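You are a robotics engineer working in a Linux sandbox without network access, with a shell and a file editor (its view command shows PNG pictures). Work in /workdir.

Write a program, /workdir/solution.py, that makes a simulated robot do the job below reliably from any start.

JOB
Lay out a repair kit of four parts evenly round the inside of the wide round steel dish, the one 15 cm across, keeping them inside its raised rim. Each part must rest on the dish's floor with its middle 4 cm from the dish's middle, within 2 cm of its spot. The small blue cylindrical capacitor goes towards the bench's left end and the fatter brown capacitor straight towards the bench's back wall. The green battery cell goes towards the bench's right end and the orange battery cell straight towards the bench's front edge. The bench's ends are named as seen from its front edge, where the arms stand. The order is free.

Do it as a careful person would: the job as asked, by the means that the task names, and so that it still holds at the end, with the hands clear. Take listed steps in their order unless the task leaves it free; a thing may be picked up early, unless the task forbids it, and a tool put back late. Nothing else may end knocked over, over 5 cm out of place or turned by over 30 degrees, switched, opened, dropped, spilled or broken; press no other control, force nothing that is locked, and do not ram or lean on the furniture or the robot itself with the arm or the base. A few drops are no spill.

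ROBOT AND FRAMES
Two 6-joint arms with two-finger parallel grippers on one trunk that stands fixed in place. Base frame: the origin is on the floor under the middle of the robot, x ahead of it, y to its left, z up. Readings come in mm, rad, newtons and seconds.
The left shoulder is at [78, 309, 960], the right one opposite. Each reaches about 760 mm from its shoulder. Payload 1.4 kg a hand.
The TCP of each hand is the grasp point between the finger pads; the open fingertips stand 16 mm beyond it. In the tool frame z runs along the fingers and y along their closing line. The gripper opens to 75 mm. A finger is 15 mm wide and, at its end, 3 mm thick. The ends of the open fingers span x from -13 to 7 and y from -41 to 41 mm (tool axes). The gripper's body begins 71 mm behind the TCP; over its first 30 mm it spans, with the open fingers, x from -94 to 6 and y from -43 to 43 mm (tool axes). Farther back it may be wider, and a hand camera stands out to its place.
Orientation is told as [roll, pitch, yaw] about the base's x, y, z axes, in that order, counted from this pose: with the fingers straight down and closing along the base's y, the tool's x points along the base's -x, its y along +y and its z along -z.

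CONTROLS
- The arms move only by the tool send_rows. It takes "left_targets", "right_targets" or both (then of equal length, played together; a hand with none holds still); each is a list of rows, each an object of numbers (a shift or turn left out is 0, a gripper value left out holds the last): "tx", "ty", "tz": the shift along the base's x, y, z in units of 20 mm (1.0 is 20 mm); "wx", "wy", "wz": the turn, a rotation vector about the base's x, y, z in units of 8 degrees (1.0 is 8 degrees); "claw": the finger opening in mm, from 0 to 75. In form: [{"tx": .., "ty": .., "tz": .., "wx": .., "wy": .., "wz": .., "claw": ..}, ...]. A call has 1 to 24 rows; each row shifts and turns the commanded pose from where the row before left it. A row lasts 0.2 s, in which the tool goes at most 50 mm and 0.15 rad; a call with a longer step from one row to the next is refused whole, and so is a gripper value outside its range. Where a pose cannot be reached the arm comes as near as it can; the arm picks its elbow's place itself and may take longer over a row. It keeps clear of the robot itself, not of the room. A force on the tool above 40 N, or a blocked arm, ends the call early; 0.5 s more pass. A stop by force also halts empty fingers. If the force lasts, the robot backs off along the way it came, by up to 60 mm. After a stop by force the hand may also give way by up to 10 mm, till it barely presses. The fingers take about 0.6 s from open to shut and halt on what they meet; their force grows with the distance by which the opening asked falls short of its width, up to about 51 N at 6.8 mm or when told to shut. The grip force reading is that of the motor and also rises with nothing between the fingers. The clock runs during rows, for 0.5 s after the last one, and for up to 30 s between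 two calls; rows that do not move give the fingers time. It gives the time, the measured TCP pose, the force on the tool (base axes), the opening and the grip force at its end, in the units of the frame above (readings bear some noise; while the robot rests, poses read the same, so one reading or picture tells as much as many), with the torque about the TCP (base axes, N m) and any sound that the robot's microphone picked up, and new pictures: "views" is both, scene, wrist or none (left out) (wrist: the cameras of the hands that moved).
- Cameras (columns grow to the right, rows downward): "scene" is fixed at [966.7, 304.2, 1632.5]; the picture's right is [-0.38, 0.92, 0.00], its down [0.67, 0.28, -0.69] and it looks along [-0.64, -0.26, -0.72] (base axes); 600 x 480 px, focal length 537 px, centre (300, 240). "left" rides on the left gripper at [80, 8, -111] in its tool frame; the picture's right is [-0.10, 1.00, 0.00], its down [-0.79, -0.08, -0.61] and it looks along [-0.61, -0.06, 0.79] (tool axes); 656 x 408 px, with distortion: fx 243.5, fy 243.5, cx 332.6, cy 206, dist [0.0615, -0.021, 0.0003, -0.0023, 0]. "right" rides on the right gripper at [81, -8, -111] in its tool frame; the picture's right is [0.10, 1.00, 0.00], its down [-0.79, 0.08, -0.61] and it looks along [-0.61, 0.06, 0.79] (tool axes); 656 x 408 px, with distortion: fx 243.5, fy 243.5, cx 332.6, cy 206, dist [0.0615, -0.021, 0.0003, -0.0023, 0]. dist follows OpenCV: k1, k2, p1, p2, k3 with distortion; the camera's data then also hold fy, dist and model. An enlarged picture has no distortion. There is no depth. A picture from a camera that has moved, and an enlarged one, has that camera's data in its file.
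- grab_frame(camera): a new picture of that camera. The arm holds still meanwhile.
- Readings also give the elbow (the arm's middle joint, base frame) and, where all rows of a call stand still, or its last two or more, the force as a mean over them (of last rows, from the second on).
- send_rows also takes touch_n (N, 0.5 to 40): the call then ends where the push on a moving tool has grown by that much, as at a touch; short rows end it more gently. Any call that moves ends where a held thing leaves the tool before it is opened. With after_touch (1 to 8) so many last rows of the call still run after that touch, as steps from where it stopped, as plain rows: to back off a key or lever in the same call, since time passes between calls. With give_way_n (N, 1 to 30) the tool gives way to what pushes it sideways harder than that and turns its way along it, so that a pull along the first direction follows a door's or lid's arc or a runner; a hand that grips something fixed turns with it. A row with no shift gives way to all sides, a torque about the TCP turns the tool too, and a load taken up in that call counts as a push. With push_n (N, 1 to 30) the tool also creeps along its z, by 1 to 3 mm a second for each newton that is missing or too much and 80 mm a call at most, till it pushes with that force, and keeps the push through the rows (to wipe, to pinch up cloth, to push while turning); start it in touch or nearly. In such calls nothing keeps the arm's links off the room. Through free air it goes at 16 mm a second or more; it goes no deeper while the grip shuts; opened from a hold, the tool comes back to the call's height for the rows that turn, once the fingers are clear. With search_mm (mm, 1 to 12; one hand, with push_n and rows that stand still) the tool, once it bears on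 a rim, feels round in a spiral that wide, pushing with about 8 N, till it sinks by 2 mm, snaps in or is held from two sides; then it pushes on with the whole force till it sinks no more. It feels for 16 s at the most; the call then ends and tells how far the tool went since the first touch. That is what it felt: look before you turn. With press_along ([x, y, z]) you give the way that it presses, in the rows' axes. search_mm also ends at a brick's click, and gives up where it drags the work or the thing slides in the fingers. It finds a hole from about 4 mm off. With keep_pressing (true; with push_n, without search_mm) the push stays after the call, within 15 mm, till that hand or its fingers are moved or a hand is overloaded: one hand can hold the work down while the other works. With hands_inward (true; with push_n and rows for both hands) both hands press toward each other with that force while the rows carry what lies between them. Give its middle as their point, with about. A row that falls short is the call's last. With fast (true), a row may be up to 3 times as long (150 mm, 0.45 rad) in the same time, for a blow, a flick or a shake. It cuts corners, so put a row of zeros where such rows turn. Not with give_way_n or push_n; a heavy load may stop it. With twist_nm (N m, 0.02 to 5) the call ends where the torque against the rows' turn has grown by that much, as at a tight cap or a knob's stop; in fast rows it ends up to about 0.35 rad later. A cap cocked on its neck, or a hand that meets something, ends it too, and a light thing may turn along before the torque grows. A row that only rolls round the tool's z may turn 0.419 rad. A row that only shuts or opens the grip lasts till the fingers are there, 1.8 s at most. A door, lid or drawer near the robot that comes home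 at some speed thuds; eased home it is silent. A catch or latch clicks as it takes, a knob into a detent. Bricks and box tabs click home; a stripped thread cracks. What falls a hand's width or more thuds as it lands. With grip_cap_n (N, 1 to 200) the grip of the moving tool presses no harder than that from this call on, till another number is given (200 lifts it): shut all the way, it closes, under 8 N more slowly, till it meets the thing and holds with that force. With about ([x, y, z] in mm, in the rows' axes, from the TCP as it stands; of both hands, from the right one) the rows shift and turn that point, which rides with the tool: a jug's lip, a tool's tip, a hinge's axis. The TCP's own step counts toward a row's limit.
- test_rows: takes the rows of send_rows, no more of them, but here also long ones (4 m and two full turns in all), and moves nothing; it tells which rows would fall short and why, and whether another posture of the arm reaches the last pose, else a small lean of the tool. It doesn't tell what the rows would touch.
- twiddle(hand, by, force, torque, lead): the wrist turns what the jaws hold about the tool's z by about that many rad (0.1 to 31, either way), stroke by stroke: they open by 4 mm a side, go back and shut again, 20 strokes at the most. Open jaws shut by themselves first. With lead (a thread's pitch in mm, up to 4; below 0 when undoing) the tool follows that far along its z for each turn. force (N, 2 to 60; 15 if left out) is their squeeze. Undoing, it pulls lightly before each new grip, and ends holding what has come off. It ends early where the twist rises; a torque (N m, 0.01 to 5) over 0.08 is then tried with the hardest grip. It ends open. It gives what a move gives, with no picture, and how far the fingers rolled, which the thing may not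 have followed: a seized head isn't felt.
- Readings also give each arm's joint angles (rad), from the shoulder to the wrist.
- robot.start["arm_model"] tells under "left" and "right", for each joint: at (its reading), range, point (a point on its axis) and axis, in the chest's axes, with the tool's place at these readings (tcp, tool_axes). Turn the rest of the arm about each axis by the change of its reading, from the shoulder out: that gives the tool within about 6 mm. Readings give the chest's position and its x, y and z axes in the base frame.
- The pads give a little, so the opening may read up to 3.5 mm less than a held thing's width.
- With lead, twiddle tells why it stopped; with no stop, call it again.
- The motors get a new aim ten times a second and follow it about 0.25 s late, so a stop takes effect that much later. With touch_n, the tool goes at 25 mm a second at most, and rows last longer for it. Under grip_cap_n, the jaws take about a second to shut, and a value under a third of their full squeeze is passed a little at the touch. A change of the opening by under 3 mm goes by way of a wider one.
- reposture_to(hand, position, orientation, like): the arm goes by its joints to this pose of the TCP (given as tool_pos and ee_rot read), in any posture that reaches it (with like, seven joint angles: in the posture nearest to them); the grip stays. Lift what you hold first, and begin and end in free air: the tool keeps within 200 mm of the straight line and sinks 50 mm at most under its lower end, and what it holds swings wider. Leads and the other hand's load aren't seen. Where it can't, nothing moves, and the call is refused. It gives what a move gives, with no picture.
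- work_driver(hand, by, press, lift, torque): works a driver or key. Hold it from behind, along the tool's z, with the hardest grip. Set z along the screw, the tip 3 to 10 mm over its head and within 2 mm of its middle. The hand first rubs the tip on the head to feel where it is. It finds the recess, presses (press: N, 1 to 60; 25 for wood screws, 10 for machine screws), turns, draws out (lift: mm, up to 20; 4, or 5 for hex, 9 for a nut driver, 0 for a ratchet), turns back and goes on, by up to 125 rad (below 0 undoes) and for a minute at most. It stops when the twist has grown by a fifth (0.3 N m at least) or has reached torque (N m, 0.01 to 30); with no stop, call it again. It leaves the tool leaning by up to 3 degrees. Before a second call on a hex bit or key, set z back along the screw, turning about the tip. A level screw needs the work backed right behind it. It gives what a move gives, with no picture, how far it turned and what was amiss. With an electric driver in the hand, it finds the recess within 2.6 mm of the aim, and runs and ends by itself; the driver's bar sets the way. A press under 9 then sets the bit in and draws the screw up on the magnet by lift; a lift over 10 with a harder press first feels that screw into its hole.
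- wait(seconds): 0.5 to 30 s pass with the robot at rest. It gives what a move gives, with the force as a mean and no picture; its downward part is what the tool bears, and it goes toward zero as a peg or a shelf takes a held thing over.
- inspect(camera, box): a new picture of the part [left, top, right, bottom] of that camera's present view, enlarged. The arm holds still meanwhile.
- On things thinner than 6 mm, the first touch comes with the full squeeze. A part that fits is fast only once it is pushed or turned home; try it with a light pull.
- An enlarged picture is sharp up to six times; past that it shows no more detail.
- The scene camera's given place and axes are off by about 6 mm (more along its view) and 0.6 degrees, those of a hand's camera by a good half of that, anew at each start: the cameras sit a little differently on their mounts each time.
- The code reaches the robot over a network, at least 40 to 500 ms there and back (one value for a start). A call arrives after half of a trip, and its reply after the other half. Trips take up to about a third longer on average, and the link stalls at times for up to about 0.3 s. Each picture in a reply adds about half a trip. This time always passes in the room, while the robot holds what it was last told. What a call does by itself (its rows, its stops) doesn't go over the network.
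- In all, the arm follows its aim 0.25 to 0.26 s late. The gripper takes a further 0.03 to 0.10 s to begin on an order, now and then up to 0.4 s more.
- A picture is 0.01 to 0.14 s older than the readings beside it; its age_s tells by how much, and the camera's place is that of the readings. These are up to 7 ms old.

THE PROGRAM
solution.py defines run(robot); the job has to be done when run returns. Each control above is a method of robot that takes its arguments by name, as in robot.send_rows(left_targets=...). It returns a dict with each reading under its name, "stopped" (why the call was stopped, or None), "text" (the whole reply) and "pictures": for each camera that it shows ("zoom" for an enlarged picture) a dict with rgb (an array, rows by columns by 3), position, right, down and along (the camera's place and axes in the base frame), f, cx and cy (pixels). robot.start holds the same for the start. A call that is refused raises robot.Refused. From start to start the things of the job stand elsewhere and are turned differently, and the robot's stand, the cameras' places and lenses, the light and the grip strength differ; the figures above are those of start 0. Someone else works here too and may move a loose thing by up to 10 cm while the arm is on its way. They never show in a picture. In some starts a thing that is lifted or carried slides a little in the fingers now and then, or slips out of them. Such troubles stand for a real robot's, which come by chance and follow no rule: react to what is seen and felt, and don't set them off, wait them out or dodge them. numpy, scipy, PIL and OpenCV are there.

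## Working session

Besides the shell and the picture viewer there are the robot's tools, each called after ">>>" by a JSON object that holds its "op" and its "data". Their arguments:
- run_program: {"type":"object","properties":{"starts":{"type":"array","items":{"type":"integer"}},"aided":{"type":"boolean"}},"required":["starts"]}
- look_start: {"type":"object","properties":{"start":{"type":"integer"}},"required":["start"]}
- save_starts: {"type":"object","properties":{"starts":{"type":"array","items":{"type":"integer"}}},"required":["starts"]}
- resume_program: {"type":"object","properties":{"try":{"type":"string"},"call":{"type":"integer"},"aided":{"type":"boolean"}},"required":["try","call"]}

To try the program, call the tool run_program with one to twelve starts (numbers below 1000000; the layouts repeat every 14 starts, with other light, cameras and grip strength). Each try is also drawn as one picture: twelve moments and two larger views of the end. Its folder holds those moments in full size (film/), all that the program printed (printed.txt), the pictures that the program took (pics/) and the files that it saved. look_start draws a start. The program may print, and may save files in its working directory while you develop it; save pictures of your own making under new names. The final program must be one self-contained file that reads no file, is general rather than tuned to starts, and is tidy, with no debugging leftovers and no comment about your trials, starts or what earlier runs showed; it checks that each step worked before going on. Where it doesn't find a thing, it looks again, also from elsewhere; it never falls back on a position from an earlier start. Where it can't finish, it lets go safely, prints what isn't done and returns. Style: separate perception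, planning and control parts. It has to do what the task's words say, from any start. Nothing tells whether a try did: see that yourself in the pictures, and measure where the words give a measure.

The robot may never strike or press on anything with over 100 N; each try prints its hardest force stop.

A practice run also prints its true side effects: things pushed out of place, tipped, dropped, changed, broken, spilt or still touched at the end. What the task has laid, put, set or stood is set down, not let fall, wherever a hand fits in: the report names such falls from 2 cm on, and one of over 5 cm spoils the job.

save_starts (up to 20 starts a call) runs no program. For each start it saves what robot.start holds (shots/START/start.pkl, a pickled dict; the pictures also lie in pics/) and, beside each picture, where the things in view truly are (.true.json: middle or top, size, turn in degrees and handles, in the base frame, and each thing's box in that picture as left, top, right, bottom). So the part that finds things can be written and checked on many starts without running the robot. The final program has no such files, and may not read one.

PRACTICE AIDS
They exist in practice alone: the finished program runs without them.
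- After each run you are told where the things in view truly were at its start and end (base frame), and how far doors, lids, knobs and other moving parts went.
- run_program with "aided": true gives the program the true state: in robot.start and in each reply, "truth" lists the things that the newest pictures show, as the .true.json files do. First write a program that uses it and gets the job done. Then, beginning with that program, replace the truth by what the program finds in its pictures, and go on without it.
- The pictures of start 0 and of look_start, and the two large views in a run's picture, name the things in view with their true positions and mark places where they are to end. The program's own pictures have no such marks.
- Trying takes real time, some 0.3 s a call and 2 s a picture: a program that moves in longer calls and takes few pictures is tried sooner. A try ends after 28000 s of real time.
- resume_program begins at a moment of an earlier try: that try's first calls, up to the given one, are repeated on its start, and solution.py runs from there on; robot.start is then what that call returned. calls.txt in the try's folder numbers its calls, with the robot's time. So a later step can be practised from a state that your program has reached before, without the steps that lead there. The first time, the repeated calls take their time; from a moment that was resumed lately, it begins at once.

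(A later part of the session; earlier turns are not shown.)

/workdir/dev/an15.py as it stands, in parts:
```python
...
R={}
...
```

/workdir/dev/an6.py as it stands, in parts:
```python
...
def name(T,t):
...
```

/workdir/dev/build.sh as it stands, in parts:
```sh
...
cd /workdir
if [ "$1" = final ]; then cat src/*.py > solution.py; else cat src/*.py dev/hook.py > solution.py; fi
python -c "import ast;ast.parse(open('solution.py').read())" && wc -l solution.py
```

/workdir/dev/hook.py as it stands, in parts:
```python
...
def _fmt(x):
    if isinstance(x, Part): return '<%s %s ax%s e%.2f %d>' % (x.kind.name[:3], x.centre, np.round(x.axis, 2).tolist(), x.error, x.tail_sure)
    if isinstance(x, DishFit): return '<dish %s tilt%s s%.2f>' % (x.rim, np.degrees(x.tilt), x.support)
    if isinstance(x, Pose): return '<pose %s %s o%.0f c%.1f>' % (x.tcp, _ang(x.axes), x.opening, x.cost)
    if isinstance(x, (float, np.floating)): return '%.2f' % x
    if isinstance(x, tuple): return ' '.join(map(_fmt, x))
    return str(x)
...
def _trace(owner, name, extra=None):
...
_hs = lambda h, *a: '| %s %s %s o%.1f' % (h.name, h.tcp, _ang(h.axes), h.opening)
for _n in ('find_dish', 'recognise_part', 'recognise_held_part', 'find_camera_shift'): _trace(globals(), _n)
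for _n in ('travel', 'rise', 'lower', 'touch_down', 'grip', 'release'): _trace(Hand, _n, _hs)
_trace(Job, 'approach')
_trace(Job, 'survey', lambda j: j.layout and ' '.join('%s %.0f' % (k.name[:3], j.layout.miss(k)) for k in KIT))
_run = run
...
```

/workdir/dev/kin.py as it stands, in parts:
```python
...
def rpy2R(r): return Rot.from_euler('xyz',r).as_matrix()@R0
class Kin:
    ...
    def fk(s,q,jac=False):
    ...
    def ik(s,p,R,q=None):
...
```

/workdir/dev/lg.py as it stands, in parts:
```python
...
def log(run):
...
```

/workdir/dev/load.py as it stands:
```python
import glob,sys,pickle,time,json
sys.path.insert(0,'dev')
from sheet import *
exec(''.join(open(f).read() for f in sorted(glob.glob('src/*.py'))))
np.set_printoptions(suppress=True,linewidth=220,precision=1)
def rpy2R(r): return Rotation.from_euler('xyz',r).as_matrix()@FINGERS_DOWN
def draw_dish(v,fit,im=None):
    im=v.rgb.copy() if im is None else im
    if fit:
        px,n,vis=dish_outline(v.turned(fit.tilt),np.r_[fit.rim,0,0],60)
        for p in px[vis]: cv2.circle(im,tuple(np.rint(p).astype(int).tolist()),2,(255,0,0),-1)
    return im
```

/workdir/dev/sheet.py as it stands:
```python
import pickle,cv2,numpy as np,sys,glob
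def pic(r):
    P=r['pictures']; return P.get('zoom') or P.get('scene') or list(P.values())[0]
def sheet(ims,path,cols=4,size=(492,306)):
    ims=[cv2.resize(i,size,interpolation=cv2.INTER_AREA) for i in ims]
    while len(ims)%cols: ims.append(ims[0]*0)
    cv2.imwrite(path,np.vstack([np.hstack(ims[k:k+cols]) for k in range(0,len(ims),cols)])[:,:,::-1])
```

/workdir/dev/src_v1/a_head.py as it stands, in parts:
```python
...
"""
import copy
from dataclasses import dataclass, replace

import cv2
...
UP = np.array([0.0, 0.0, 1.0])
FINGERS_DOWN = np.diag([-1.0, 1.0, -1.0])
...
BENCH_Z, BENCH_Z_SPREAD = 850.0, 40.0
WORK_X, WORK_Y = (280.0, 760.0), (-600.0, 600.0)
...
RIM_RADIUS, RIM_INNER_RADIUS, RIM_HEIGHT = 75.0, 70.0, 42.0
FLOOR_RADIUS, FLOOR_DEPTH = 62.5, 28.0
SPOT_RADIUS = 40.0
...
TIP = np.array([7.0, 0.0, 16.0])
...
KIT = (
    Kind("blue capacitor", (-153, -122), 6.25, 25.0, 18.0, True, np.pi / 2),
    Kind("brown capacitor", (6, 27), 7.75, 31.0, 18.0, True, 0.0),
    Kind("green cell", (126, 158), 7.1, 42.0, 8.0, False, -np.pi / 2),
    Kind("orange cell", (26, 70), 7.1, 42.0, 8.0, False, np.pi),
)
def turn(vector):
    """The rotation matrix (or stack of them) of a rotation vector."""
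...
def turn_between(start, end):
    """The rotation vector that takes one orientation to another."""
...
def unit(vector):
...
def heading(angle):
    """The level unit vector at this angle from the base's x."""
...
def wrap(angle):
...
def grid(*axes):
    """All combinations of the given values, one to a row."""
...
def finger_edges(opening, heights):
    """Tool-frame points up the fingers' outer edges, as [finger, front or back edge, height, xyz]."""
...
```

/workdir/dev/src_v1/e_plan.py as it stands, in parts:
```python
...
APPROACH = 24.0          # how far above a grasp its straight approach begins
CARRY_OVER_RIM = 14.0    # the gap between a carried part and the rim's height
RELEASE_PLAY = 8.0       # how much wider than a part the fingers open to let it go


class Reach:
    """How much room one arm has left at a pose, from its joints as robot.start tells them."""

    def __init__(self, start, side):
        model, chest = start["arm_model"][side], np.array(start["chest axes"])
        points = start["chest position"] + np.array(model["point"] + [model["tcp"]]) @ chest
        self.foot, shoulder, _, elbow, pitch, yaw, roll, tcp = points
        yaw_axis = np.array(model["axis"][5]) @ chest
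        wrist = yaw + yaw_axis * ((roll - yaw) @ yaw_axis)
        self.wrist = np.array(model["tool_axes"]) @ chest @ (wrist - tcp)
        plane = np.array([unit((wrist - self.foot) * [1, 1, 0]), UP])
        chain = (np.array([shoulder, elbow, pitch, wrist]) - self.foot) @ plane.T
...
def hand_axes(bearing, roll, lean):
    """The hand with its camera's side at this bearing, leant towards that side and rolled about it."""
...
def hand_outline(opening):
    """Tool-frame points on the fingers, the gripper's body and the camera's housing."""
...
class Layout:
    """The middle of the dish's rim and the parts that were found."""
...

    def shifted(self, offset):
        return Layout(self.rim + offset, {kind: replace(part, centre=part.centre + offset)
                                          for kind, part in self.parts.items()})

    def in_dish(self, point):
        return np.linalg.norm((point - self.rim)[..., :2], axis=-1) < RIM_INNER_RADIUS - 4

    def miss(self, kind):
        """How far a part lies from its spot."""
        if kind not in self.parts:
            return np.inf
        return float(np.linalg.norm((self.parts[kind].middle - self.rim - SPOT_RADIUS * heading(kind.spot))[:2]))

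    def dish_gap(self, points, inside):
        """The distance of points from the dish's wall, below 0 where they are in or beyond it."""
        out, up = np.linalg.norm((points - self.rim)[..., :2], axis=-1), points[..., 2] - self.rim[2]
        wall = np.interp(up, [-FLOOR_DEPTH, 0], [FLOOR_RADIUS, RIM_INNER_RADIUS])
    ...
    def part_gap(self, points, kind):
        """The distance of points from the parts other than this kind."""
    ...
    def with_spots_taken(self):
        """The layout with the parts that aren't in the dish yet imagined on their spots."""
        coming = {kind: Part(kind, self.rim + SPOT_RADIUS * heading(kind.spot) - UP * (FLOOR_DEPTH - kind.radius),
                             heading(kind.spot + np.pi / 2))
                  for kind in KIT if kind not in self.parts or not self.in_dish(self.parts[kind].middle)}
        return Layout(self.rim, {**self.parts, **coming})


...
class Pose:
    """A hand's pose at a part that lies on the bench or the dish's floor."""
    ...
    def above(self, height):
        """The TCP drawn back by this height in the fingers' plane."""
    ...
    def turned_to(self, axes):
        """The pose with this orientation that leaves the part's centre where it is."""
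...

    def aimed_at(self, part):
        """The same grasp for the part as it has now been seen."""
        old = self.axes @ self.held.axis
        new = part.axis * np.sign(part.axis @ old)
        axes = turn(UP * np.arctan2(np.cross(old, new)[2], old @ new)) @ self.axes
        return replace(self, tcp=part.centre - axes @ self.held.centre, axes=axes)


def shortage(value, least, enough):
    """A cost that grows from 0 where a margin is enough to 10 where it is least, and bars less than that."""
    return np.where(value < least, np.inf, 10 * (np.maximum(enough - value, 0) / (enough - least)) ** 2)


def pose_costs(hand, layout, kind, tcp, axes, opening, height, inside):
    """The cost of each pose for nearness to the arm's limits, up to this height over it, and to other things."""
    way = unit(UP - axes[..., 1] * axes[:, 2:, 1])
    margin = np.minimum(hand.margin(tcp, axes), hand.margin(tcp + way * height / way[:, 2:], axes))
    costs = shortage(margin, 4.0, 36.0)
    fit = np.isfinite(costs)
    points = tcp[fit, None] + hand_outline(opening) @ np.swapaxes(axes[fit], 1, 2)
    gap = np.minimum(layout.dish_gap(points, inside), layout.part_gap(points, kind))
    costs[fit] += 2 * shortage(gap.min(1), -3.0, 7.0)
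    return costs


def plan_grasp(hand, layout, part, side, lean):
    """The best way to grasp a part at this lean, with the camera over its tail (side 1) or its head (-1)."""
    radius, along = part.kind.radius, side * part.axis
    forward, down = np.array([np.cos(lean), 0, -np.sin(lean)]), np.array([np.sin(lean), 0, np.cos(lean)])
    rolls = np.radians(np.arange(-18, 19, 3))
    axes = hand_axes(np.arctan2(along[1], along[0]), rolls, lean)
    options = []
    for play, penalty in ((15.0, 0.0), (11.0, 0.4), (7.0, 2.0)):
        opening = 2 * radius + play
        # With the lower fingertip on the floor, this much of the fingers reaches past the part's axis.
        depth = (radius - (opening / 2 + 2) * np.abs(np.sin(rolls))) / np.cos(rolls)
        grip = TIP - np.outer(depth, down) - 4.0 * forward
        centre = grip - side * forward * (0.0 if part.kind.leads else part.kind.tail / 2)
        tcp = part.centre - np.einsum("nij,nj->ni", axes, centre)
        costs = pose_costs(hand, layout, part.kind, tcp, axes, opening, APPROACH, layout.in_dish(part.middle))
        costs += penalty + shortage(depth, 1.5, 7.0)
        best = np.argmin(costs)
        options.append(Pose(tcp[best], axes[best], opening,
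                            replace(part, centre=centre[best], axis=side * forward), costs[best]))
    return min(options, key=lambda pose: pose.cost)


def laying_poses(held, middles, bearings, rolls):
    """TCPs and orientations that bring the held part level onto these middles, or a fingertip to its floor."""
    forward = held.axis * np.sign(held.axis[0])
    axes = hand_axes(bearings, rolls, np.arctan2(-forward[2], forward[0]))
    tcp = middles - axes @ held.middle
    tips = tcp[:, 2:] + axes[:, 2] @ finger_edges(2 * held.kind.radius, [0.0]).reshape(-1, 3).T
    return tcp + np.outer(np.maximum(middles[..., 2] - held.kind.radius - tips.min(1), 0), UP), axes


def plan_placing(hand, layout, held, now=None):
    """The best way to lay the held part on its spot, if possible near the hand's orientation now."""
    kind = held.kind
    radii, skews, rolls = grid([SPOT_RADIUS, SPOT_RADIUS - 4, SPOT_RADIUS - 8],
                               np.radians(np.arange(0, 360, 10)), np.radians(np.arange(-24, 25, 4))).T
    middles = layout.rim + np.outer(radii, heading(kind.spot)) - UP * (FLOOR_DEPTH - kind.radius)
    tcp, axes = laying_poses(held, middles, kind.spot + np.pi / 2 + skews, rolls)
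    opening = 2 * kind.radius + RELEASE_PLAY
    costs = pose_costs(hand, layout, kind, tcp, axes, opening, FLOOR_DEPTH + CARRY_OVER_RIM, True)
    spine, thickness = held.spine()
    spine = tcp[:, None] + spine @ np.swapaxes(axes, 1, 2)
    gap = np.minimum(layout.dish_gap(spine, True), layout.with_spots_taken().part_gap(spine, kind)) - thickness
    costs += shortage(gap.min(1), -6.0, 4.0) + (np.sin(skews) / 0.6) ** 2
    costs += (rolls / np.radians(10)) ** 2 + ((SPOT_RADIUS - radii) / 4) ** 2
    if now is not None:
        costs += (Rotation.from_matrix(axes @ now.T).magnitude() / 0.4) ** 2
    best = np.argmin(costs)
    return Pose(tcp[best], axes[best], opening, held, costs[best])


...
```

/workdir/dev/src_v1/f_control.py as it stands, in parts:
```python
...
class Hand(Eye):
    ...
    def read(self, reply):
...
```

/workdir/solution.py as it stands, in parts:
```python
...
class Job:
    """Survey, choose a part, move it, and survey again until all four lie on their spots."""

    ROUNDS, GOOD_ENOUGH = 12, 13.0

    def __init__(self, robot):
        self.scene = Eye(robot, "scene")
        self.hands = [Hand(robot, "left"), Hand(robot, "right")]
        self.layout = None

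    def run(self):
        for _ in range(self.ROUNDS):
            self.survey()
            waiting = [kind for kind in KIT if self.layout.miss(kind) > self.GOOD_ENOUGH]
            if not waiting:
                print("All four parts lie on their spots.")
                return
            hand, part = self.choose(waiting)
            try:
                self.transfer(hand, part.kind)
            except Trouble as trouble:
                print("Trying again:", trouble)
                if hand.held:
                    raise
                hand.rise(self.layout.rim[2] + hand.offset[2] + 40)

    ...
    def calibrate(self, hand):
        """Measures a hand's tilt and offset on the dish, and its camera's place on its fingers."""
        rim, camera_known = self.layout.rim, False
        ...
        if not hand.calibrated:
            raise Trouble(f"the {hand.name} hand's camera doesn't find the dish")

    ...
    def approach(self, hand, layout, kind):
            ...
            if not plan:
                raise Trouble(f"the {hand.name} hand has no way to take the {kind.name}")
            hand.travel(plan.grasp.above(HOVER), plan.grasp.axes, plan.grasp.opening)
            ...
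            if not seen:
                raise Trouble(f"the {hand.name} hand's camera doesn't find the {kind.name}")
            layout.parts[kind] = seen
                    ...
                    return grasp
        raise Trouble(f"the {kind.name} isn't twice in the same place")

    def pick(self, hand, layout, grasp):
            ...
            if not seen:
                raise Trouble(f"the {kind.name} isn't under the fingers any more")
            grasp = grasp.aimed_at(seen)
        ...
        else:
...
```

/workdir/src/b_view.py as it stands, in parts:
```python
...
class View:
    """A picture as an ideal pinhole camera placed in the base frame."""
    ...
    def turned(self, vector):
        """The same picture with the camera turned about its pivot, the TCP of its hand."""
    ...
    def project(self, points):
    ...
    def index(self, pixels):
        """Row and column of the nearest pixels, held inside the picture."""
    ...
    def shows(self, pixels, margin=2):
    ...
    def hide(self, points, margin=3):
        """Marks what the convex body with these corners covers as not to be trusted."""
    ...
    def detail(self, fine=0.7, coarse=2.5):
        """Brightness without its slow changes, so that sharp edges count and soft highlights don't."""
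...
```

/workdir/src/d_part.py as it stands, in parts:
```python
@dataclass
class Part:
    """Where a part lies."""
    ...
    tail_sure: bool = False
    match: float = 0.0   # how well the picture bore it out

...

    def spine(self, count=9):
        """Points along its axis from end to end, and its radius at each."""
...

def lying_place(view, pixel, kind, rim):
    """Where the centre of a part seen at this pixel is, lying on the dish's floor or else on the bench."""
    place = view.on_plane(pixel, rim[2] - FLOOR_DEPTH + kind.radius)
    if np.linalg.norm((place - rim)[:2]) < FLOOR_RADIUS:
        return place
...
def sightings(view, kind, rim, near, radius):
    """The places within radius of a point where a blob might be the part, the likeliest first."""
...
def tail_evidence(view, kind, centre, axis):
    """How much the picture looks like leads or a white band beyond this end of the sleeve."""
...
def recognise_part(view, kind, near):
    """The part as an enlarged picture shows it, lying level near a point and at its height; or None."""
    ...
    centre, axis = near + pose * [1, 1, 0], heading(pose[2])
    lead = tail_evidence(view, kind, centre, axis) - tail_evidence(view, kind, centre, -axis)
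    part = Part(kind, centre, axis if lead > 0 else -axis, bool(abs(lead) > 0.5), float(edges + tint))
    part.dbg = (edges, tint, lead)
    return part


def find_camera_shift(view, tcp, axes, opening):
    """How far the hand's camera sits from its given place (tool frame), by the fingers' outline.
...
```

```bash
cd /workdir; cat dev/fr.py; cat dev/kin.py | head -40
```

```text
exec(open('dev/lg.py').read().split("if __name__=='__main__':\n    if sys")[0])
from kin import Kin
s,L=log(sys.argv[1]); side=sys.argv[2]
k=Kin(s,side); cp=np.array(s[side+'_tool_pos']); cR=rpy2R(s[side+'_ee_rot']); q0=np.array(s[side+'_joint angles'])
np.set_printoptions(formatter={'float':lambda x:'%6.1f'%x})
for i,(n,kw,r) in enumerate(L,1):
    if n!='send_rows' or side+'_targets' not in kw: continue
    for x in kw[side+'_targets']:
        cp=cp+20*np.array([x.get(a,0) for a in('tx','ty','tz')]); cR=turn(np.radians(8)*np.array([x.get(a,0) for a in('wx','wy','wz')]))@cR
    q=np.array(r[side+'_joint angles']); p=np.array(r[side+'_tool_pos']); R=rpy2R(r[side+'_ee_rot'])
    pp,RR,J=k.fk(q,True)
    qc,e=k.ik(cp+pp-p,cR@R.T@RR,q)
    print('%3d'%i,'dq',np.clip(1000*(q-q0)[k.J],-99,99),'lag',1000*(qc-q)[k.J],'cart',cp-p); q0=q
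import numpy as np
from scipy.spatial.transform import Rotation as Rot
R0=np.diag([-1.,1,-1])
def rv(v): return Rot.from_rotvec(v).as_matrix()
def rpy2R(r): return Rot.from_euler('xyz',r).as_matrix()@R0
class Kin:
    def __init__(s,start,side):
        m=start['arm_model'][side]
        s.c=np.array(start['chest position'])
        s.at=np.array(m['at']); s.rng=np.array(m['range']); s.pt=np.array(m['point']); s.ax=np.array(m['axis'])
        s.tcp=np.array(m['tcp']); s.R=np.array(m['tool_axes']).T
        s.J=[0,1,3,4,5,6]
    def fk(s,q,jac=False):
        R=np.eye(3); t=np.zeros(3); P=[];A=[]
        for j in s.J:
            a=s.ax[j]/np.linalg.norm(s.ax[j])
            P.append(R@s.pt[j]+t);A.append(R@a)
            Q=rv(a*(q[j]-s.at[j])); t=t+R@(s.pt[j]-Q@s.pt[j]); R=R@Q
        p=R@s.tcp+t
        if jac:
            P=np.array(P);A=np.array(A)
            return p+s.c,R@s.R,np.vstack([np.cross(A,p-P).T,200*A.T])
        return p+s.c,R@s.R
    def ik(s,p,R,q=None):
        q=s.at.copy() if q is None else q.copy()
        for i in range(60):
            pp,RR,J=s.fk(q,True)
            e=np.r_[p-pp,200*Rot.from_matrix(R@RR.T).as_rotvec()]
            if np.linalg.norm(e)<0.3: break
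            d=np.linalg.solve(J.T@J+100*np.eye(6),J.T@e)
            d*=min(1,0.4/np.abs(d).max())
            q[s.J]+=d; q=np.clip(q,s.rng[:,0],s.rng[:,1])
        return q,np.linalg.norm(e)
```

```bash
cd /workdir; cat > dev/fr2.py <<'E'
exec(open('dev/lg.py').read().split("if __name__=='__main__':\n    if sys")[0])
from kin import Kin
np.set_printoptions(formatter={'float':lambda x:'%6.1f'%x})
for run in sys.argv[1:]:
  s,L=log(run)
  for side in('left','right'):
    k=Kin(s,side); cp=np.array(s[side+'_tool_pos']); cR=rpy2R(s[side+'_ee_rot']); q0=np.array(s[side+'_joint angles']); D=[]
    for i,(n,kw,r) in enumerate(L,1):
        if n!='send_rows' or side+'_targets' not in kw: continue
        for x in kw[side+'_targets']:
            cp=cp+20*np.array([x.get(a,0) for a in('tx','ty','tz')]); cR=turn(np.radians(8)*np.array([x.get(a,0) for a in('wx','wy','wz')]))@cR
        q=np.array(r[side+'_joint angles']); p=np.array(r[side+'_tool_pos']); R=rpy2R(r[side+'_ee_rot'])
        pp,RR,J=k.fk(q,True); qc,e=k.ik(cp+pp-p,cR@R.T@RR,q)
        if len(kw[side+'_targets'])<10 and p[2]<960: D.append((1000*(q-q0)[k.J],1000*(qc-q)[k.J]))
        q0=q
    dq,lag=np.array(D).transpose(1,0,2)
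    o=[]
    for j in range(6):
        a,b=lag[(dq[:,j]>3)&(dq[:,j]<150),j],lag[(dq[:,j]<-3)&(dq[:,j]>-150),j]
        o.append('%5.1f±%.1f/%5.1f±%.1f'%(np.median(a),np.std(a),np.median(b),np.std(b)) if len(a) and len(b) else '-')
    print(run[-1],side[0],' | '.join(o))
E
python dev/fr2.py 007_start0 007_start1 007_start2 2>/dev/null;  python dev/fr.py 007_start1 right | sed -n 4,42p | cut -c1-140
```

```text
0 l   3.3±0.9/ -2.6±1.2 |  13.7±5.6/-19.3±4.6 |   5.1±5.8/ -7.4±4.3 |   3.6±6.7/ -5.1±6.2 |   7.0±3.1/ -6.9±3.4 |   5.5±2.6/ -7.1±1.6
0 r   2.5±0.0/ -2.5±0.8 |  11.5±1.7/-13.4±7.9 |   4.5±5.4/-10.0±5.8 |   5.8±3.6/ -4.7±7.9 |   3.3±1.7/  0.4±6.1 |   5.2±3.0/  1.2±3.6
1 l   1.9±2.3/ -2.1±1.2 |  -0.5±8.0/-19.1±10.2 |  15.4±8.1/ -4.4±12.4 |   4.1±7.6/-10.6±7.7 |   7.3±0.7/ -1.3±2.3 |   5.2±3.4/ -3.5±2.3
1 r   3.6±2.9/ -5.8±6.4 |  12.4±4.4/-11.5±6.3 |   4.1±8.4/-11.5±7.2 |   3.0±4.7/ -8.2±8.0 |   6.1±6.0/ -3.5±7.6 |   4.7±2.3/ -2.6±3.7
2 l   1.6±2.4/ -4.0±1.0 |  15.2±7.3/ -9.8±6.8 |  -4.8±7.3/-14.0±6.8 |   9.9±3.2/ -4.4±3.9 |   7.4±2.8/ -6.4±3.0 |   6.9±3.9/ -2.4±2.2
2 r   3.3±1.1/ -3.8±0.7 |   8.6±8.2/-15.6±8.0 |   9.7±6.6/ -3.2±9.8 |   0.7±3.9/ -9.5±6.3 |   3.6±1.6/ -7.5±2.8 |   4.0±2.1/ -9.8±3.5
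 15 dq [   5.0   51.0   93.0  -99.0    0.0  -96.0] lag [   8.9   10.2    1.8   -1.1    5.6   -2.0] cart [  -1.1    2.7   -4.6]
 17 dq [  14.0    0.0   24.0  -10.0    2.0  -12.0] lag [   6.3    6.3   -4.6    3.4    4.0   -0.2] cart [  -0.2    1.9   -1.4]
 19 dq [   0.0    2.0   12.0  -20.0    0.0    0.0] lag [   5.0   10.6    4.3   -4.2    2.4   -2.3] cart [  -1.1    1.6   -5.3]
 20 dq [   0.0    8.0   18.0  -26.0    2.0    0.0] lag [   6.1    7.9    8.0   -5.5    2.3   -1.3] cart [  -1.9    2.0   -5.1]
 21 dq [   0.0    6.0    5.0   -5.0    0.0    0.0] lag [   6.2    4.4   13.1  -12.5    3.9    0.7] cart [  -1.5    1.8   -5.0]
 22 dq [   0.0    1.0    0.0   -3.0    0.0    0.0] lag [   6.1    6.7   17.9  -17.4    4.1   -0.2] cart [  -1.9    1.7   -7.1]
 23 dq [   0.0    0.0    0.0   -2.0    0.0    0.0] lag [   5.3    9.2   25.9  -27.4    2.1   -1.2] cart [  -2.0    1.7  -10.1]
 24 dq [   0.0    0.0    0.0    3.0    0.0    0.0] lag [   5.3    4.4   14.8  -13.8    4.0   -0.3] cart [  -1.6    1.4   -5.4]
 25 dq [   0.0    0.0    0.0   -1.0    0.0   -2.0] lag [   5.1    5.4   12.9  -10.4    4.1    0.6] cart [  -2.0    1.3   -5.3]
 26 dq [   2.0   -1.0  -33.0   61.0    0.0   -1.0] lag [   3.9  -11.4   -8.8    1.0    2.6    2.2] cart [   3.1    1.3    6.5]
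 27 dq [   0.0    0.0  -40.0   42.0    0.0    0.0] lag [   3.9  -16.4   -7.1    0.8    2.3    4.3] cart [   2.7    1.4    8.1]
 29 dq [   0.0   -2.0  -99.0   99.0    0.0    0.0] lag [   4.4  -12.9   -4.7    3.8    2.8    2.9] cart [   0.3    1.4    6.3]
 30 dq [  99.0   82.0  -99.0  -99.0   99.0   99.0] lag [   1.9    6.1   -4.1    1.5    6.0    8.4] cart [   0.4    0.4   -1.7]
 33 dq [   8.0  -40.0   99.0  -99.0    7.0   19.0] lag [  -1.0  -17.8    4.6   -4.1    0.5    2.0] cart [   1.0   -0.1    6.8]
 34 dq [  -1.0   -2.0   30.0  -29.0    0.0    0.0] lag [   1.2  -11.8   -0.2   -1.9    3.5    2.6] cart [   1.2    0.6    5.4]
 35 dq [   0.0    0.0   11.0  -11.0    0.0    0.0] lag [   1.1  -11.5    0.4   -2.8    3.4    2.5] cart [   1.3    0.6    5.1]
 36 dq [   0.0    0.0    5.0  -12.0    0.0    0.0] lag [   0.7   -9.3    2.2   -1.8    2.4    2.7] cart [   0.5    0.3    3.6]
 37 dq [   0.0    0.0   15.0  -12.0    0.0    0.0] lag [   0.7   -7.8   -2.4    1.2    2.4    2.7] cart [   0.9    0.4    4.1]
 38 dq [  -2.0    0.0    9.0  -12.0    0.0    0.0] lag [   1.7   -5.4   -3.7    1.9    1.4    1.9] cart [   0.7    1.0    3.4]
 39 dq [   2.0    0.0    2.0   -4.0    0.0    0.0] lag [   0.5   -6.2    8.4   -9.5    1.1    0.7] cart [   0.4    0.3    0.7]
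 40 dq [   0.0   -3.0    5.0   -3.0    0.0    0.0] lag [  -0.5   -0.7    9.9  -12.8    2.1    2.2] cart [   0.6   -0.3   -2.1]
 41 dq [   0.0    0.0    0.0    0.0    0.0    0.0] lag [   0.3   -4.1   -5.5    5.7    1.7    1.0] cart [   0.5    0.1    3.2]
 42 dq [   1.0    0.0    2.0   -2.0    0.0    0.0] lag [  -0.9   -2.5   -7.0    5.7    1.9    1.7] cart [   1.0   -0.3    2.9]
 43 dq [  -1.0    0.0    0.0    0.0    0.0    0.0] lag [  -0.2   -2.3   -7.3    5.9    2.1    2.4] cart [   0.9   -0.0    2.9]
 44 dq [   0.0   -4.0  -99.0   99.0    0.0   -1.0] lag [   0.4   -2.7  -19.1   13.3    3.7    4.3] cart [   1.2    0.2    6.2]
 45 dq [ -99.0  -99.0   99.0   99.0  -92.0  -99.0] lag [  -3.6    0.6  -12.5    4.5   -5.8   -1.9] cart [   1.2   -0.8    2.9]
157 dq [  99.0   99.0  -99.0  -99.0  -99.0  -99.0] lag [   3.5   14.4  -16.7    8.1   -1.6   -1.2] cart [   1.9    1.9   -1.7]
158 dq [  15.0   99.0  -99.0   99.0  -99.0  -99.0] lag [   3.6   22.3  -33.3   16.9   -9.0   -6.6] cart [   2.3    3.5   -1.6]
161 dq [  14.0   68.0   64.0  -99.0  -38.0  -99.0] lag [   3.0   16.9  -10.8    0.9   -1.4    0.4] cart [   1.0    1.9   -5.4]
163 dq [  -3.0   -1.0   54.0  -30.0    0.0   -2.0] lag [  -1.1    4.8  -24.5   12.0   -2.1   -0.5] cart [   2.9   -0.1    4.5]
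165 dq [  -5.0    1.0  -16.0   -2.0    0.0    2.0] lag [  -2.4    5.4   -7.6   -5.9   -2.7    3.1] cart [   2.8   -0.7   -0.0]
167 dq [  -2.0   -1.0    0.0    0.0    0.0    0.0] lag [  -2.9   -1.7    6.7   -9.9   -3.6    2.2] cart [   0.8   -1.0   -0.5]
169 dq [   0.0    0.0   23.0  -10.0    0.0    0.0] lag [  -3.5  -11.5    1.2   -5.1   -4.7    2.3] cart [   1.8   -1.0    6.0]
171 dq [  -2.0  -89.0  -56.0   99.0    0.0    0.0] lag [  -3.9  -11.6  -11.6    3.3   -4.5   -1.1] cart [   2.2   -1.2    9.3]
172 dq [ -99.0  -99.0   99.0   50.0   99.0   99.0] lag [ -11.7   -2.7    0.8    5.3    2.7   -5.0] cart [  -3.0   -2.6    0.4]
173 dq [ -99.0  -63.0    7.0   96.0    4.0   99.0] lag [  -3.3   -5.2   -2.0    3.3   -0.6    6.3] cart [  -0.8    0.2    1.5]
181 dq [  99.0   99.0  -99.0  -99.0  -99.0  -99.0] lag [   2.1   20.3  -29.9   18.7   -3.6   -6.4] cart [   2.7    1.5   -0.7]
182 dq [  17.0   99.0  -99.0   99.0  -99.0  -99.0] lag [   3.1   13.3   -6.0   -4.1   -6.5   -4.0] cart [   1.9    2.8   -4.4]
185 dq [  11.0   71.0   85.0  -99.0  -33.0  -99.0] lag [   4.9    5.7    0.8  -12.9   -2.2   -2.2] cart [   2.2    3.1   -2.4]
```

```bash
cd /workdir; python - <<'E'
import json,glob
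T=json.load(open(glob.glob('shots/0/pics/*scene*.true.json')[0]))
T=T if isinstance(T,list) else T.get('things',T)
for t in T: print({k:v for k,v in t.items() if k in('name','centre','top','size')})
E
python - <<'E'
import os; os.chdir('/workdir')
exec(open('dev/load.py').read())
ims=[]
for s in (0,1,2,5,7,11):
    S=pickle.load(open(f'shots/{s}/start.pkl','rb')); v=View(S['pictures']['scene']); im=v.rgb.copy()
    for x in (200,250,300,350):
        a=np.rint(v.project(np.array([[x,-600,850],[x,600,850.]]))).astype(int).tolist(); cv2.line(im,a[0],a[1],(255,0,0) if x==300 else (255,255,0),1)
    ims.append(im)
sheet(ims,'dev/a.png',cols=3,size=(600,480))
E
```

```text
{'name': 'capacitor', 'centre': [480.0, 373.0, 856.0], 'size': [43.0, 12.0, 12.0]}
{'name': 'steel parts dish', 'centre': [469.0, -108.0, 871.0], 'size': [150.0, 146.0, 42.0]}
{'name': 'capacitor', 'centre': [517.0, 297.0, 858.0], 'size': [49.0, 15.0, 15.0]}
{'name': 'battery cell', 'centre': [481.0, -326.0, 857.0], 'size': [50.0, 14.0, 14.0]}
{'name': 'battery cell', 'centre': [545.0, -325.0, 857.0], 'size': [50.0, 14.0, 14.0]}
{'name': 'windowed chip', 'centre': [653.0, 478.0, 859.0], 'size': [37.0, 15.0, 7.0]}
{'name': 'spare memory chip', 'centre': [652.0, 535.0, 858.0], 'size': [20.0, 8.0, 7.0]}
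{'name': 'blue wiping cloth', 'centre': [474.0, 778.0, 851.0]}
{'name': 'tester socket lever', 'centre': [685.0, 389.0, 901.0]}
{'name': 'chip tray', 'centre': [672.0, 500.0, 854.0], 'size': [120.0, 84.0, 9.0]}
{'name': 'red test probe', 'centre': [634.0, -366.0, 856.0], 'size': [122.0, 13.0, 13.0]}
{'name': 'windowed chip', 'centre': [691.0, 478.0, 859.0], 'size': [37.0, 15.0, 7.0]}
```

View /workdir/dev/a.png

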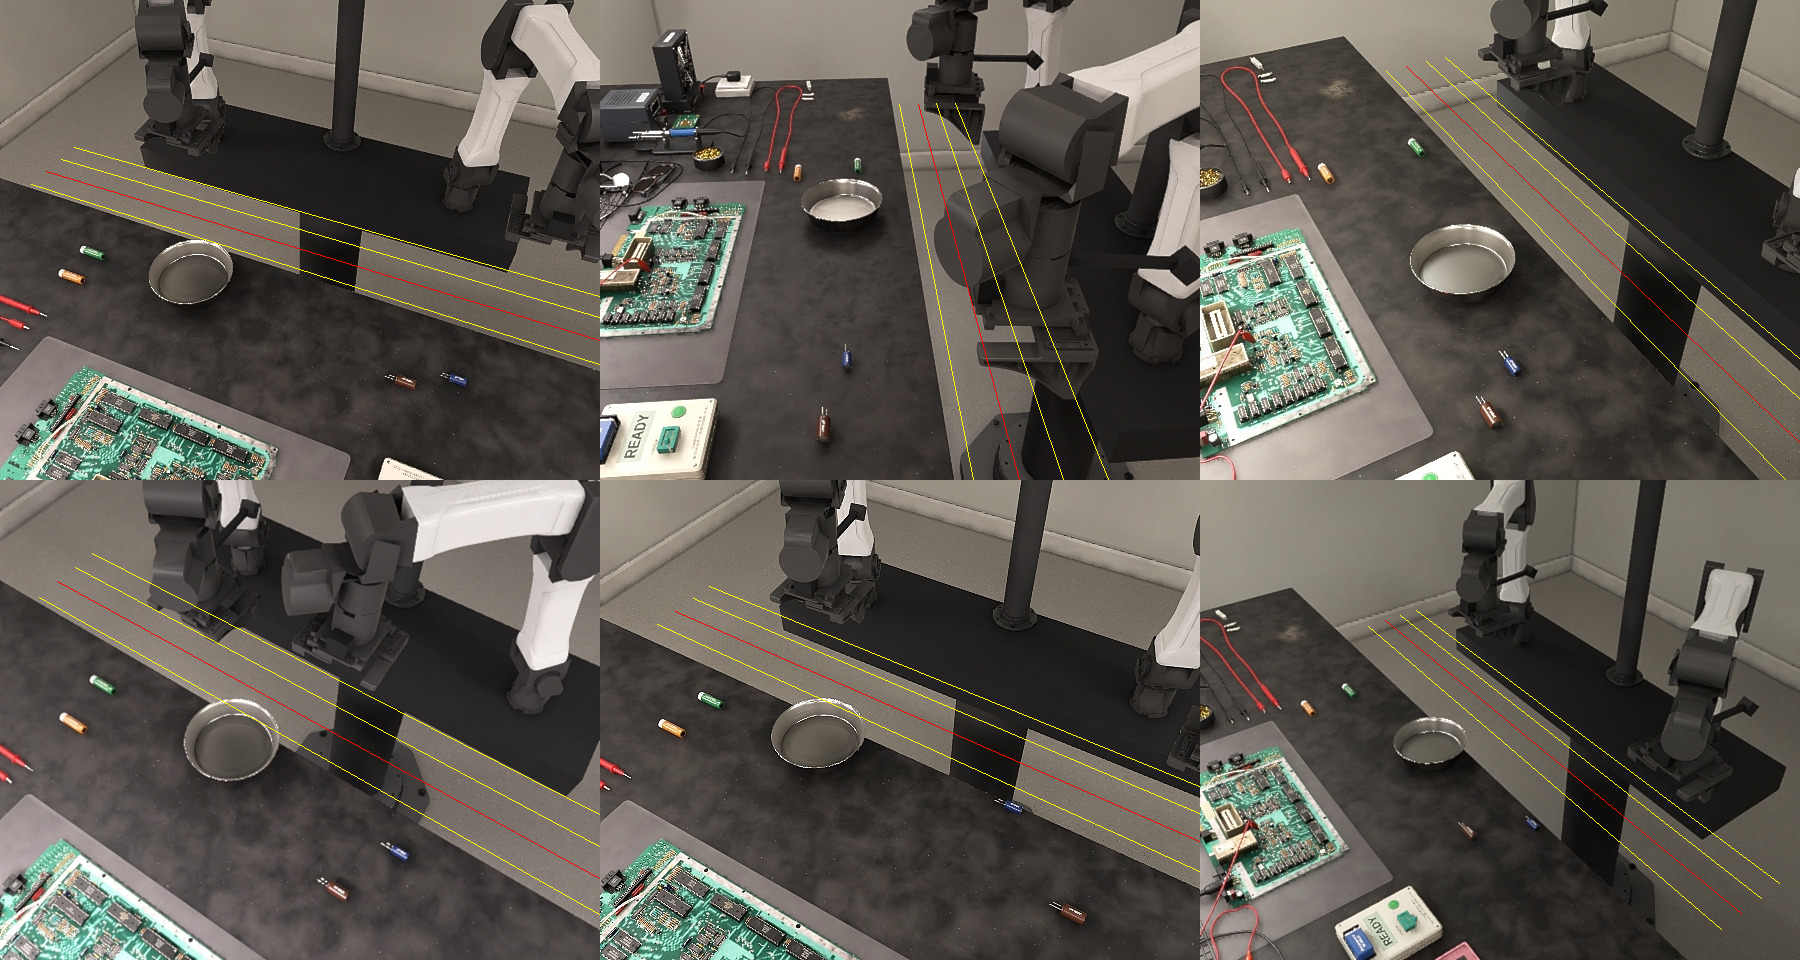

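```bash
cd /workdir; python - <<'E'
s=open('src/d_part.py').read()
s=s.replace('''    lead = tail_evidence(view, kind, centre, axis) - tail_evidence(view, kind, centre, -axis)
    part = Part(kind, centre, axis if lead > 0 else -axis, bool(abs(lead) > 0.5), float(edges + tint))
    part.dbg = (edges, tint, lead)
    return part
''','''    if edges < 0.42 or tint < 0.33 or edges + tint < 1.0:
        return None
    lead = tail_evidence(view, kind, centre, axis) - tail_evidence(view, kind, centre, -axis)
    return Part(kind, centre, axis if lead > 0 else -axis, bool(abs(lead) > 0.5), float(edges + tint))


def bare_places(view, places, radius):
    """Those of the places round which the picture shows plain bench."""
    pixels = view.project(places[:, None] + (np.linspace(0.1, 1, 16)[:, None, None] * radius
                                            * heading(np.linspace(0, 2 * np.pi, 60))).reshape(-1, 3))
    busy = (np.abs(view.detail()) > 0.06)[view.index(pixels)] | ~view.shows(pixels)
    return places[busy.mean(1) < 0.005]
''')
s=s.replace("    if np.linalg.norm((place - rim)[:2]) < FLOOR_RADIUS:","    if in_dish(place, rim):")
s=s.replace('''def lying_place(''','''def in_dish(place, rim):
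    return np.linalg.norm((place - rim)[:2]) < RIM_INNER_RADIUS - 3


def lying_place(''')
s=s.replace('''    def spine(self, count=9):''','''    def shifted(self, offset):
        return replace(self, centre=self.centre + offset)

    def lies_like(self, other, distance, angle):
        """Whether it is within this distance and angle of another sighting, whichever way round."""
        return np.linalg.norm(self.centre - other.centre) < distance and abs(self.axis @ other.axis) > np.cos(angle)

    def facing_like(self, other):
        """The part with its tail at the end where another sighting has it."""
        return replace(self, axis=self.axis * np.sign(self.axis @ other.axis), tail_sure=other.tail_sure)

    def turn_from(self, axis):
        """The least turn about the vertical from this axis to its own."""
        return np.arctan(np.cross(axis, self.axis)[2] / (axis @ self.axis))

    def spine(self, count=9):''')
s=s.replace("    match: float = 0.0   # how well the picture bore it out","    match: float = 0.0   # how well the picture bore it out, up to 2")
open('src/d_part.py','w').write(s)

s=open('src/e_plan.py').read()
s=s.replace('''        return Layout(self.rim + offset, {kind: replace(part, centre=part.centre + offset)
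                                          for kind, part in self.parts.items()})

    def in_dish(self, point):
        return np.linalg.norm((point - self.rim)[..., :2], axis=-1) < RIM_INNER_RADIUS - 4
''','''        return Layout(self.rim + offset, {kind: part.shifted(offset) for kind, part in self.parts.items()})

    def laid(self):
        """The parts that are in the dish."""
        return {kind: part for kind, part in self.parts.items() if in_dish(part.middle, self.rim)}
''')
s=s.replace("for kind in KIT if kind not in self.parts or not self.in_dish(self.parts[kind].middle)}","for kind in KIT}").replace("return Layout(self.rim, {**self.parts, **coming})","return Layout(self.rim, {**coming, **self.laid()})")
s=s.replace('''        coming = {kind: Part(kind, self.rim + SPOT_RADIUS * heading(kind.spot) - UP * (FLOOR_DEPTH - kind.radius),
                             heading(kind.spot + np.pi / 2))
                  for kind in KIT}''','''        coming = {kind: Part(kind, self.spot(kind, SPOT_RADIUS), heading(kind.spot + np.pi / 2)) for kind in KIT}''')
s=s.replace('''    def miss(self, kind):''','''    def spot(self, kind, radius):
        """Where a part's middle is to lie, at this distance from the dish's middle."""
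        return self.rim + np.multiply.outer(radius, heading(kind.spot)) - UP * (FLOOR_DEPTH - kind.radius)

    def miss(self, kind):''')
s=s.replace("        return float(np.linalg.norm((self.parts[kind].middle - self.rim - SPOT_RADIUS * heading(kind.spot))[:2]))","        return np.linalg.norm((self.parts[kind].middle - self.spot(kind, SPOT_RADIUS))[:2])")
s=s.replace("RELEASE_PLAY = 8.0 ","RELEASE_PLAY = 10.0")
old=s[s.index('    def aimed_at(self, part):'):s.index('def shortage')]
s=s.replace(old,'''    def part(self):
        """The part as it lies at this pose."""
        return replace(self.held, centre=self.tcp + self.axes @ self.held.centre, axis=self.axes @ self.held.axis)

    def aimed_at(self, part):
        """The same grasp for the part as it has now been seen."""
        axes = turn(UP * part.turn_from(self.axes @ self.held.axis)) @ self.axes
        return replace(self, tcp=part.centre - axes @ self.held.centre, axes=axes)

    def gripped(self, along=0.0):
        """The part in the tool frame once the fingers have shut, if it lay this much farther along its axis."""
        return replace(self.held, centre=self.held.centre * [1, 0, 1] + along * self.held.axis)


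''')
old=s[s.index('def pose_costs'):s.index('def laying_poses')]
s=s.replace(old,'''def pose_costs(hand, layout, kind, tcp, axes, opening, height, inside):
    """The cost of each pose for nearness to the arm's limits, up to this height over it, and to other things."""
    way = unit(UP - axes[..., 1] * axes[:, 2:, 1])
    margin = np.minimum(hand.margin(tcp, axes), hand.margin(tcp + way * height / way[:, 2:], axes))
    costs = shortage(margin, 4.0, 36.0)
    fit = np.isfinite(costs)
    points = tcp[fit, None] + hand_outline(opening) @ np.swapaxes(axes[fit], 1, 2)
    gap = np.minimum(layout.dish_gap(points, inside), layout.part_gap(points, kind))
    costs[fit] += 2 * shortage(gap.min(1), -3.5, 7.0)
    return costs


def plan_grasp(hand, layout, part, side, lean):
    """The best way to grasp a part at this lean, with the camera over its tail (side 1) or its head (-1).

    Where something is close by, the grasp may be off the part's middle, along it or with one finger nearer to it.
    """
    kind, along = part.kind, side * part.axis
    forward, down = np.array([np.cos(lean), 0, -np.sin(lean)]), np.array([np.sin(lean), 0, np.cos(lean)])
    rolls, slides, asides = grid(np.radians(np.arange(-18, 19, 3)), [0, -1, 1], [0, -1, 1]).T
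    axes = hand_axes(np.arctan2(along[1], along[0]), rolls, lean)
    slide = 4.0 + (0.0 if kind.leads else side * kind.tail / 2) + slides * (kind.sleeve / 2 - 8)
    options = []
    for play, penalty in ((17.0, 0.0), (13.0, 0.5), (9.0, 2.5)):
        # With the lower fingertip on the floor, this much of the shut fingers reaches past the part's axis.
        depth = (kind.radius - (kind.radius + 3) * np.abs(np.sin(rolls))) / np.cos(rolls)
        centre = TIP - np.outer(depth, down) - np.outer(slide, forward) + np.outer(asides, [0, play / 2 - 1, 0])
        tcp, opening = part.centre - np.einsum("nij,nj->ni", axes, centre), 2 * kind.radius + play
        costs = pose_costs(hand, layout, kind, tcp, axes, opening, APPROACH, in_dish(part.middle, layout.rim))
        costs += penalty + 2.0 * np.abs(slides) + 7.0 * np.abs(asides) + (rolls / np.radians(10)) ** 2
        best = np.argmin(costs)
        options.append(Pose(tcp[best], axes[best], opening,
                            replace(part, centre=centre[best], axis=side * forward), costs[best]))
    return min(options, key=lambda pose: pose.cost)


''')
s=s.replace("    middles = layout.rim + np.outer(radii, heading(kind.spot)) - UP * (FLOOR_DEPTH - kind.radius)\n    tcp, axes = laying_poses(held, middles, kind.spot","    tcp, axes = laying_poses(held, layout.spot(kind, radii), kind.spot")
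old=s[s.index('@dataclass\nclass Transfer'):]
s=s.replace(old,'''def plan_setting_aside(hand, helper, layout, held, places):
    """The best way to lay the held part on one of these bare places of the bench, if possible in the helper's reach."""
    kind = held.kind
    chosen, bearings = grid(np.arange(len(places)), np.radians(np.arange(0, 360, 15))).T
    middles = places[chosen.astype(int)] + UP * kind.radius
    tcp, axes = laying_poses(held, middles, bearings, 0 * bearings)
    opening = 2 * kind.radius + RELEASE_PLAY
    costs = pose_costs(hand, layout, kind, tcp, axes, opening, RIM_HEIGHT + CARRY_OVER_RIM, False)
    costs += shortage(np.minimum(layout.dish_gap(middles, False), layout.part_gap(middles, kind)), 35.0, 60.0)
    helped = np.maximum(*(helper.margin(middles, hand_axes(bearings + half, 0 * bearings, np.radians(30)))
                          for half in (0.0, np.pi)))
    costs += np.maximum(60.0 - helped, 0) / 3
    best = np.argmin(costs)
    return Pose(tcp[best], axes[best], opening, held, costs[best])


@dataclass
class Transfer:
    """How one hand is to take a part."""
    side: int
    lean: float
    grasp: Pose
    direct: bool    # whether it can then lay the part on its spot
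    cost: float


def plan_transfer(hand, layout, part):
    """The cheapest way for this hand to take a part, best so that it can lay it on its spot; or None."""
    options = []
    for side, degrees in grid([1, -1], [14, 20, 26, 32, 37]):
        lean = np.radians(degrees)
        grasp = plan_grasp(hand, layout, part, side, lean)
        if np.isfinite(grasp.cost):
            onward = min(plan_placing(hand, layout, grasp.gripped()).cost, DETOUR_COST)
            cost = grasp.cost + onward + ((degrees - 23) / 9) ** 2
            options.append(Transfer(side, lean, grasp, onward < DETOUR_COST, cost))
    return min(options, key=lambda option: option.cost, default=None)


''')
s=s.replace("\n\n\nclass Reach:","\nDETOUR_COST = 60.0       # of setting a part down on the way, for the other hand or a new grasp\n\n\nclass Reach:")
open('src/e_plan.py','w').write(s)
E
cat > src/f_control.py <<'E'
# ---------------------------------------------------------------------------
# Control
# ---------------------------------------------------------------------------

ROW_SHIFT, ROW_TURN, ROWS_PER_CALL = 20.0, np.radians(8), 24
GRIP_FORCE = 25.0
HOVER = 65.0             # how far above a part the hand takes its first look
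LOOK_OPENING = 60.0
LIFT_DRIFT = 4.0         # how far the joints' play draws a hand towards its arm's foot as it starts to rise


class Trouble(Exception):
    """A step didn't work out."""


class Dropped(Trouble):
    """A part left the fingers before they opened."""

    def __init__(self, kind):
        super().__init__(f"the {kind.name} slipped out of the fingers")
        self.kind = kind


def eased(count):
    """The shares of a way at the end of each of so many rows, with a gentle start and stop."""
    return (1 - np.cos(np.linspace(0, np.pi, count + 1)[1:])) / 2


class Eye:
    """A camera, and what can be found with it."""

    def __init__(self, robot, name):
        self.robot, self.name = robot, name
        self.frame = View(robot.start["pictures"][name])

    def view(self, picture):
        return View(picture)

    def look(self):
        return self.view(self.robot.grab_frame(camera=self.name)["pictures"][self.name])

    def zoom(self, point, width):
        """An enlarged picture about this many mm wide round a point."""
        frame = self.frame
        half = frame.size / 2 * np.clip(width * frame.f / max(frame.depth(point), 1.0) / frame.size[0], 0.1, 0.9)
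        middle = np.clip(frame.project(point), half, frame.size - half)
        box = np.r_[middle - half, middle + half].astype(int).tolist()
        return self.view(self.robot.inspect(camera=self.name, box=box)["pictures"]["zoom"])

    def check_part(self, kind, place):
        """The part if a close look shows it at about this place, or None."""
        return recognise_part(self.zoom(place, 130.0), kind, place)

    def find_part(self, view, kind, rim, near, radius, expected=()):
        """Looks closely where a part is expected and at its likeliest sightings in a wide picture; or None."""
        fits = []
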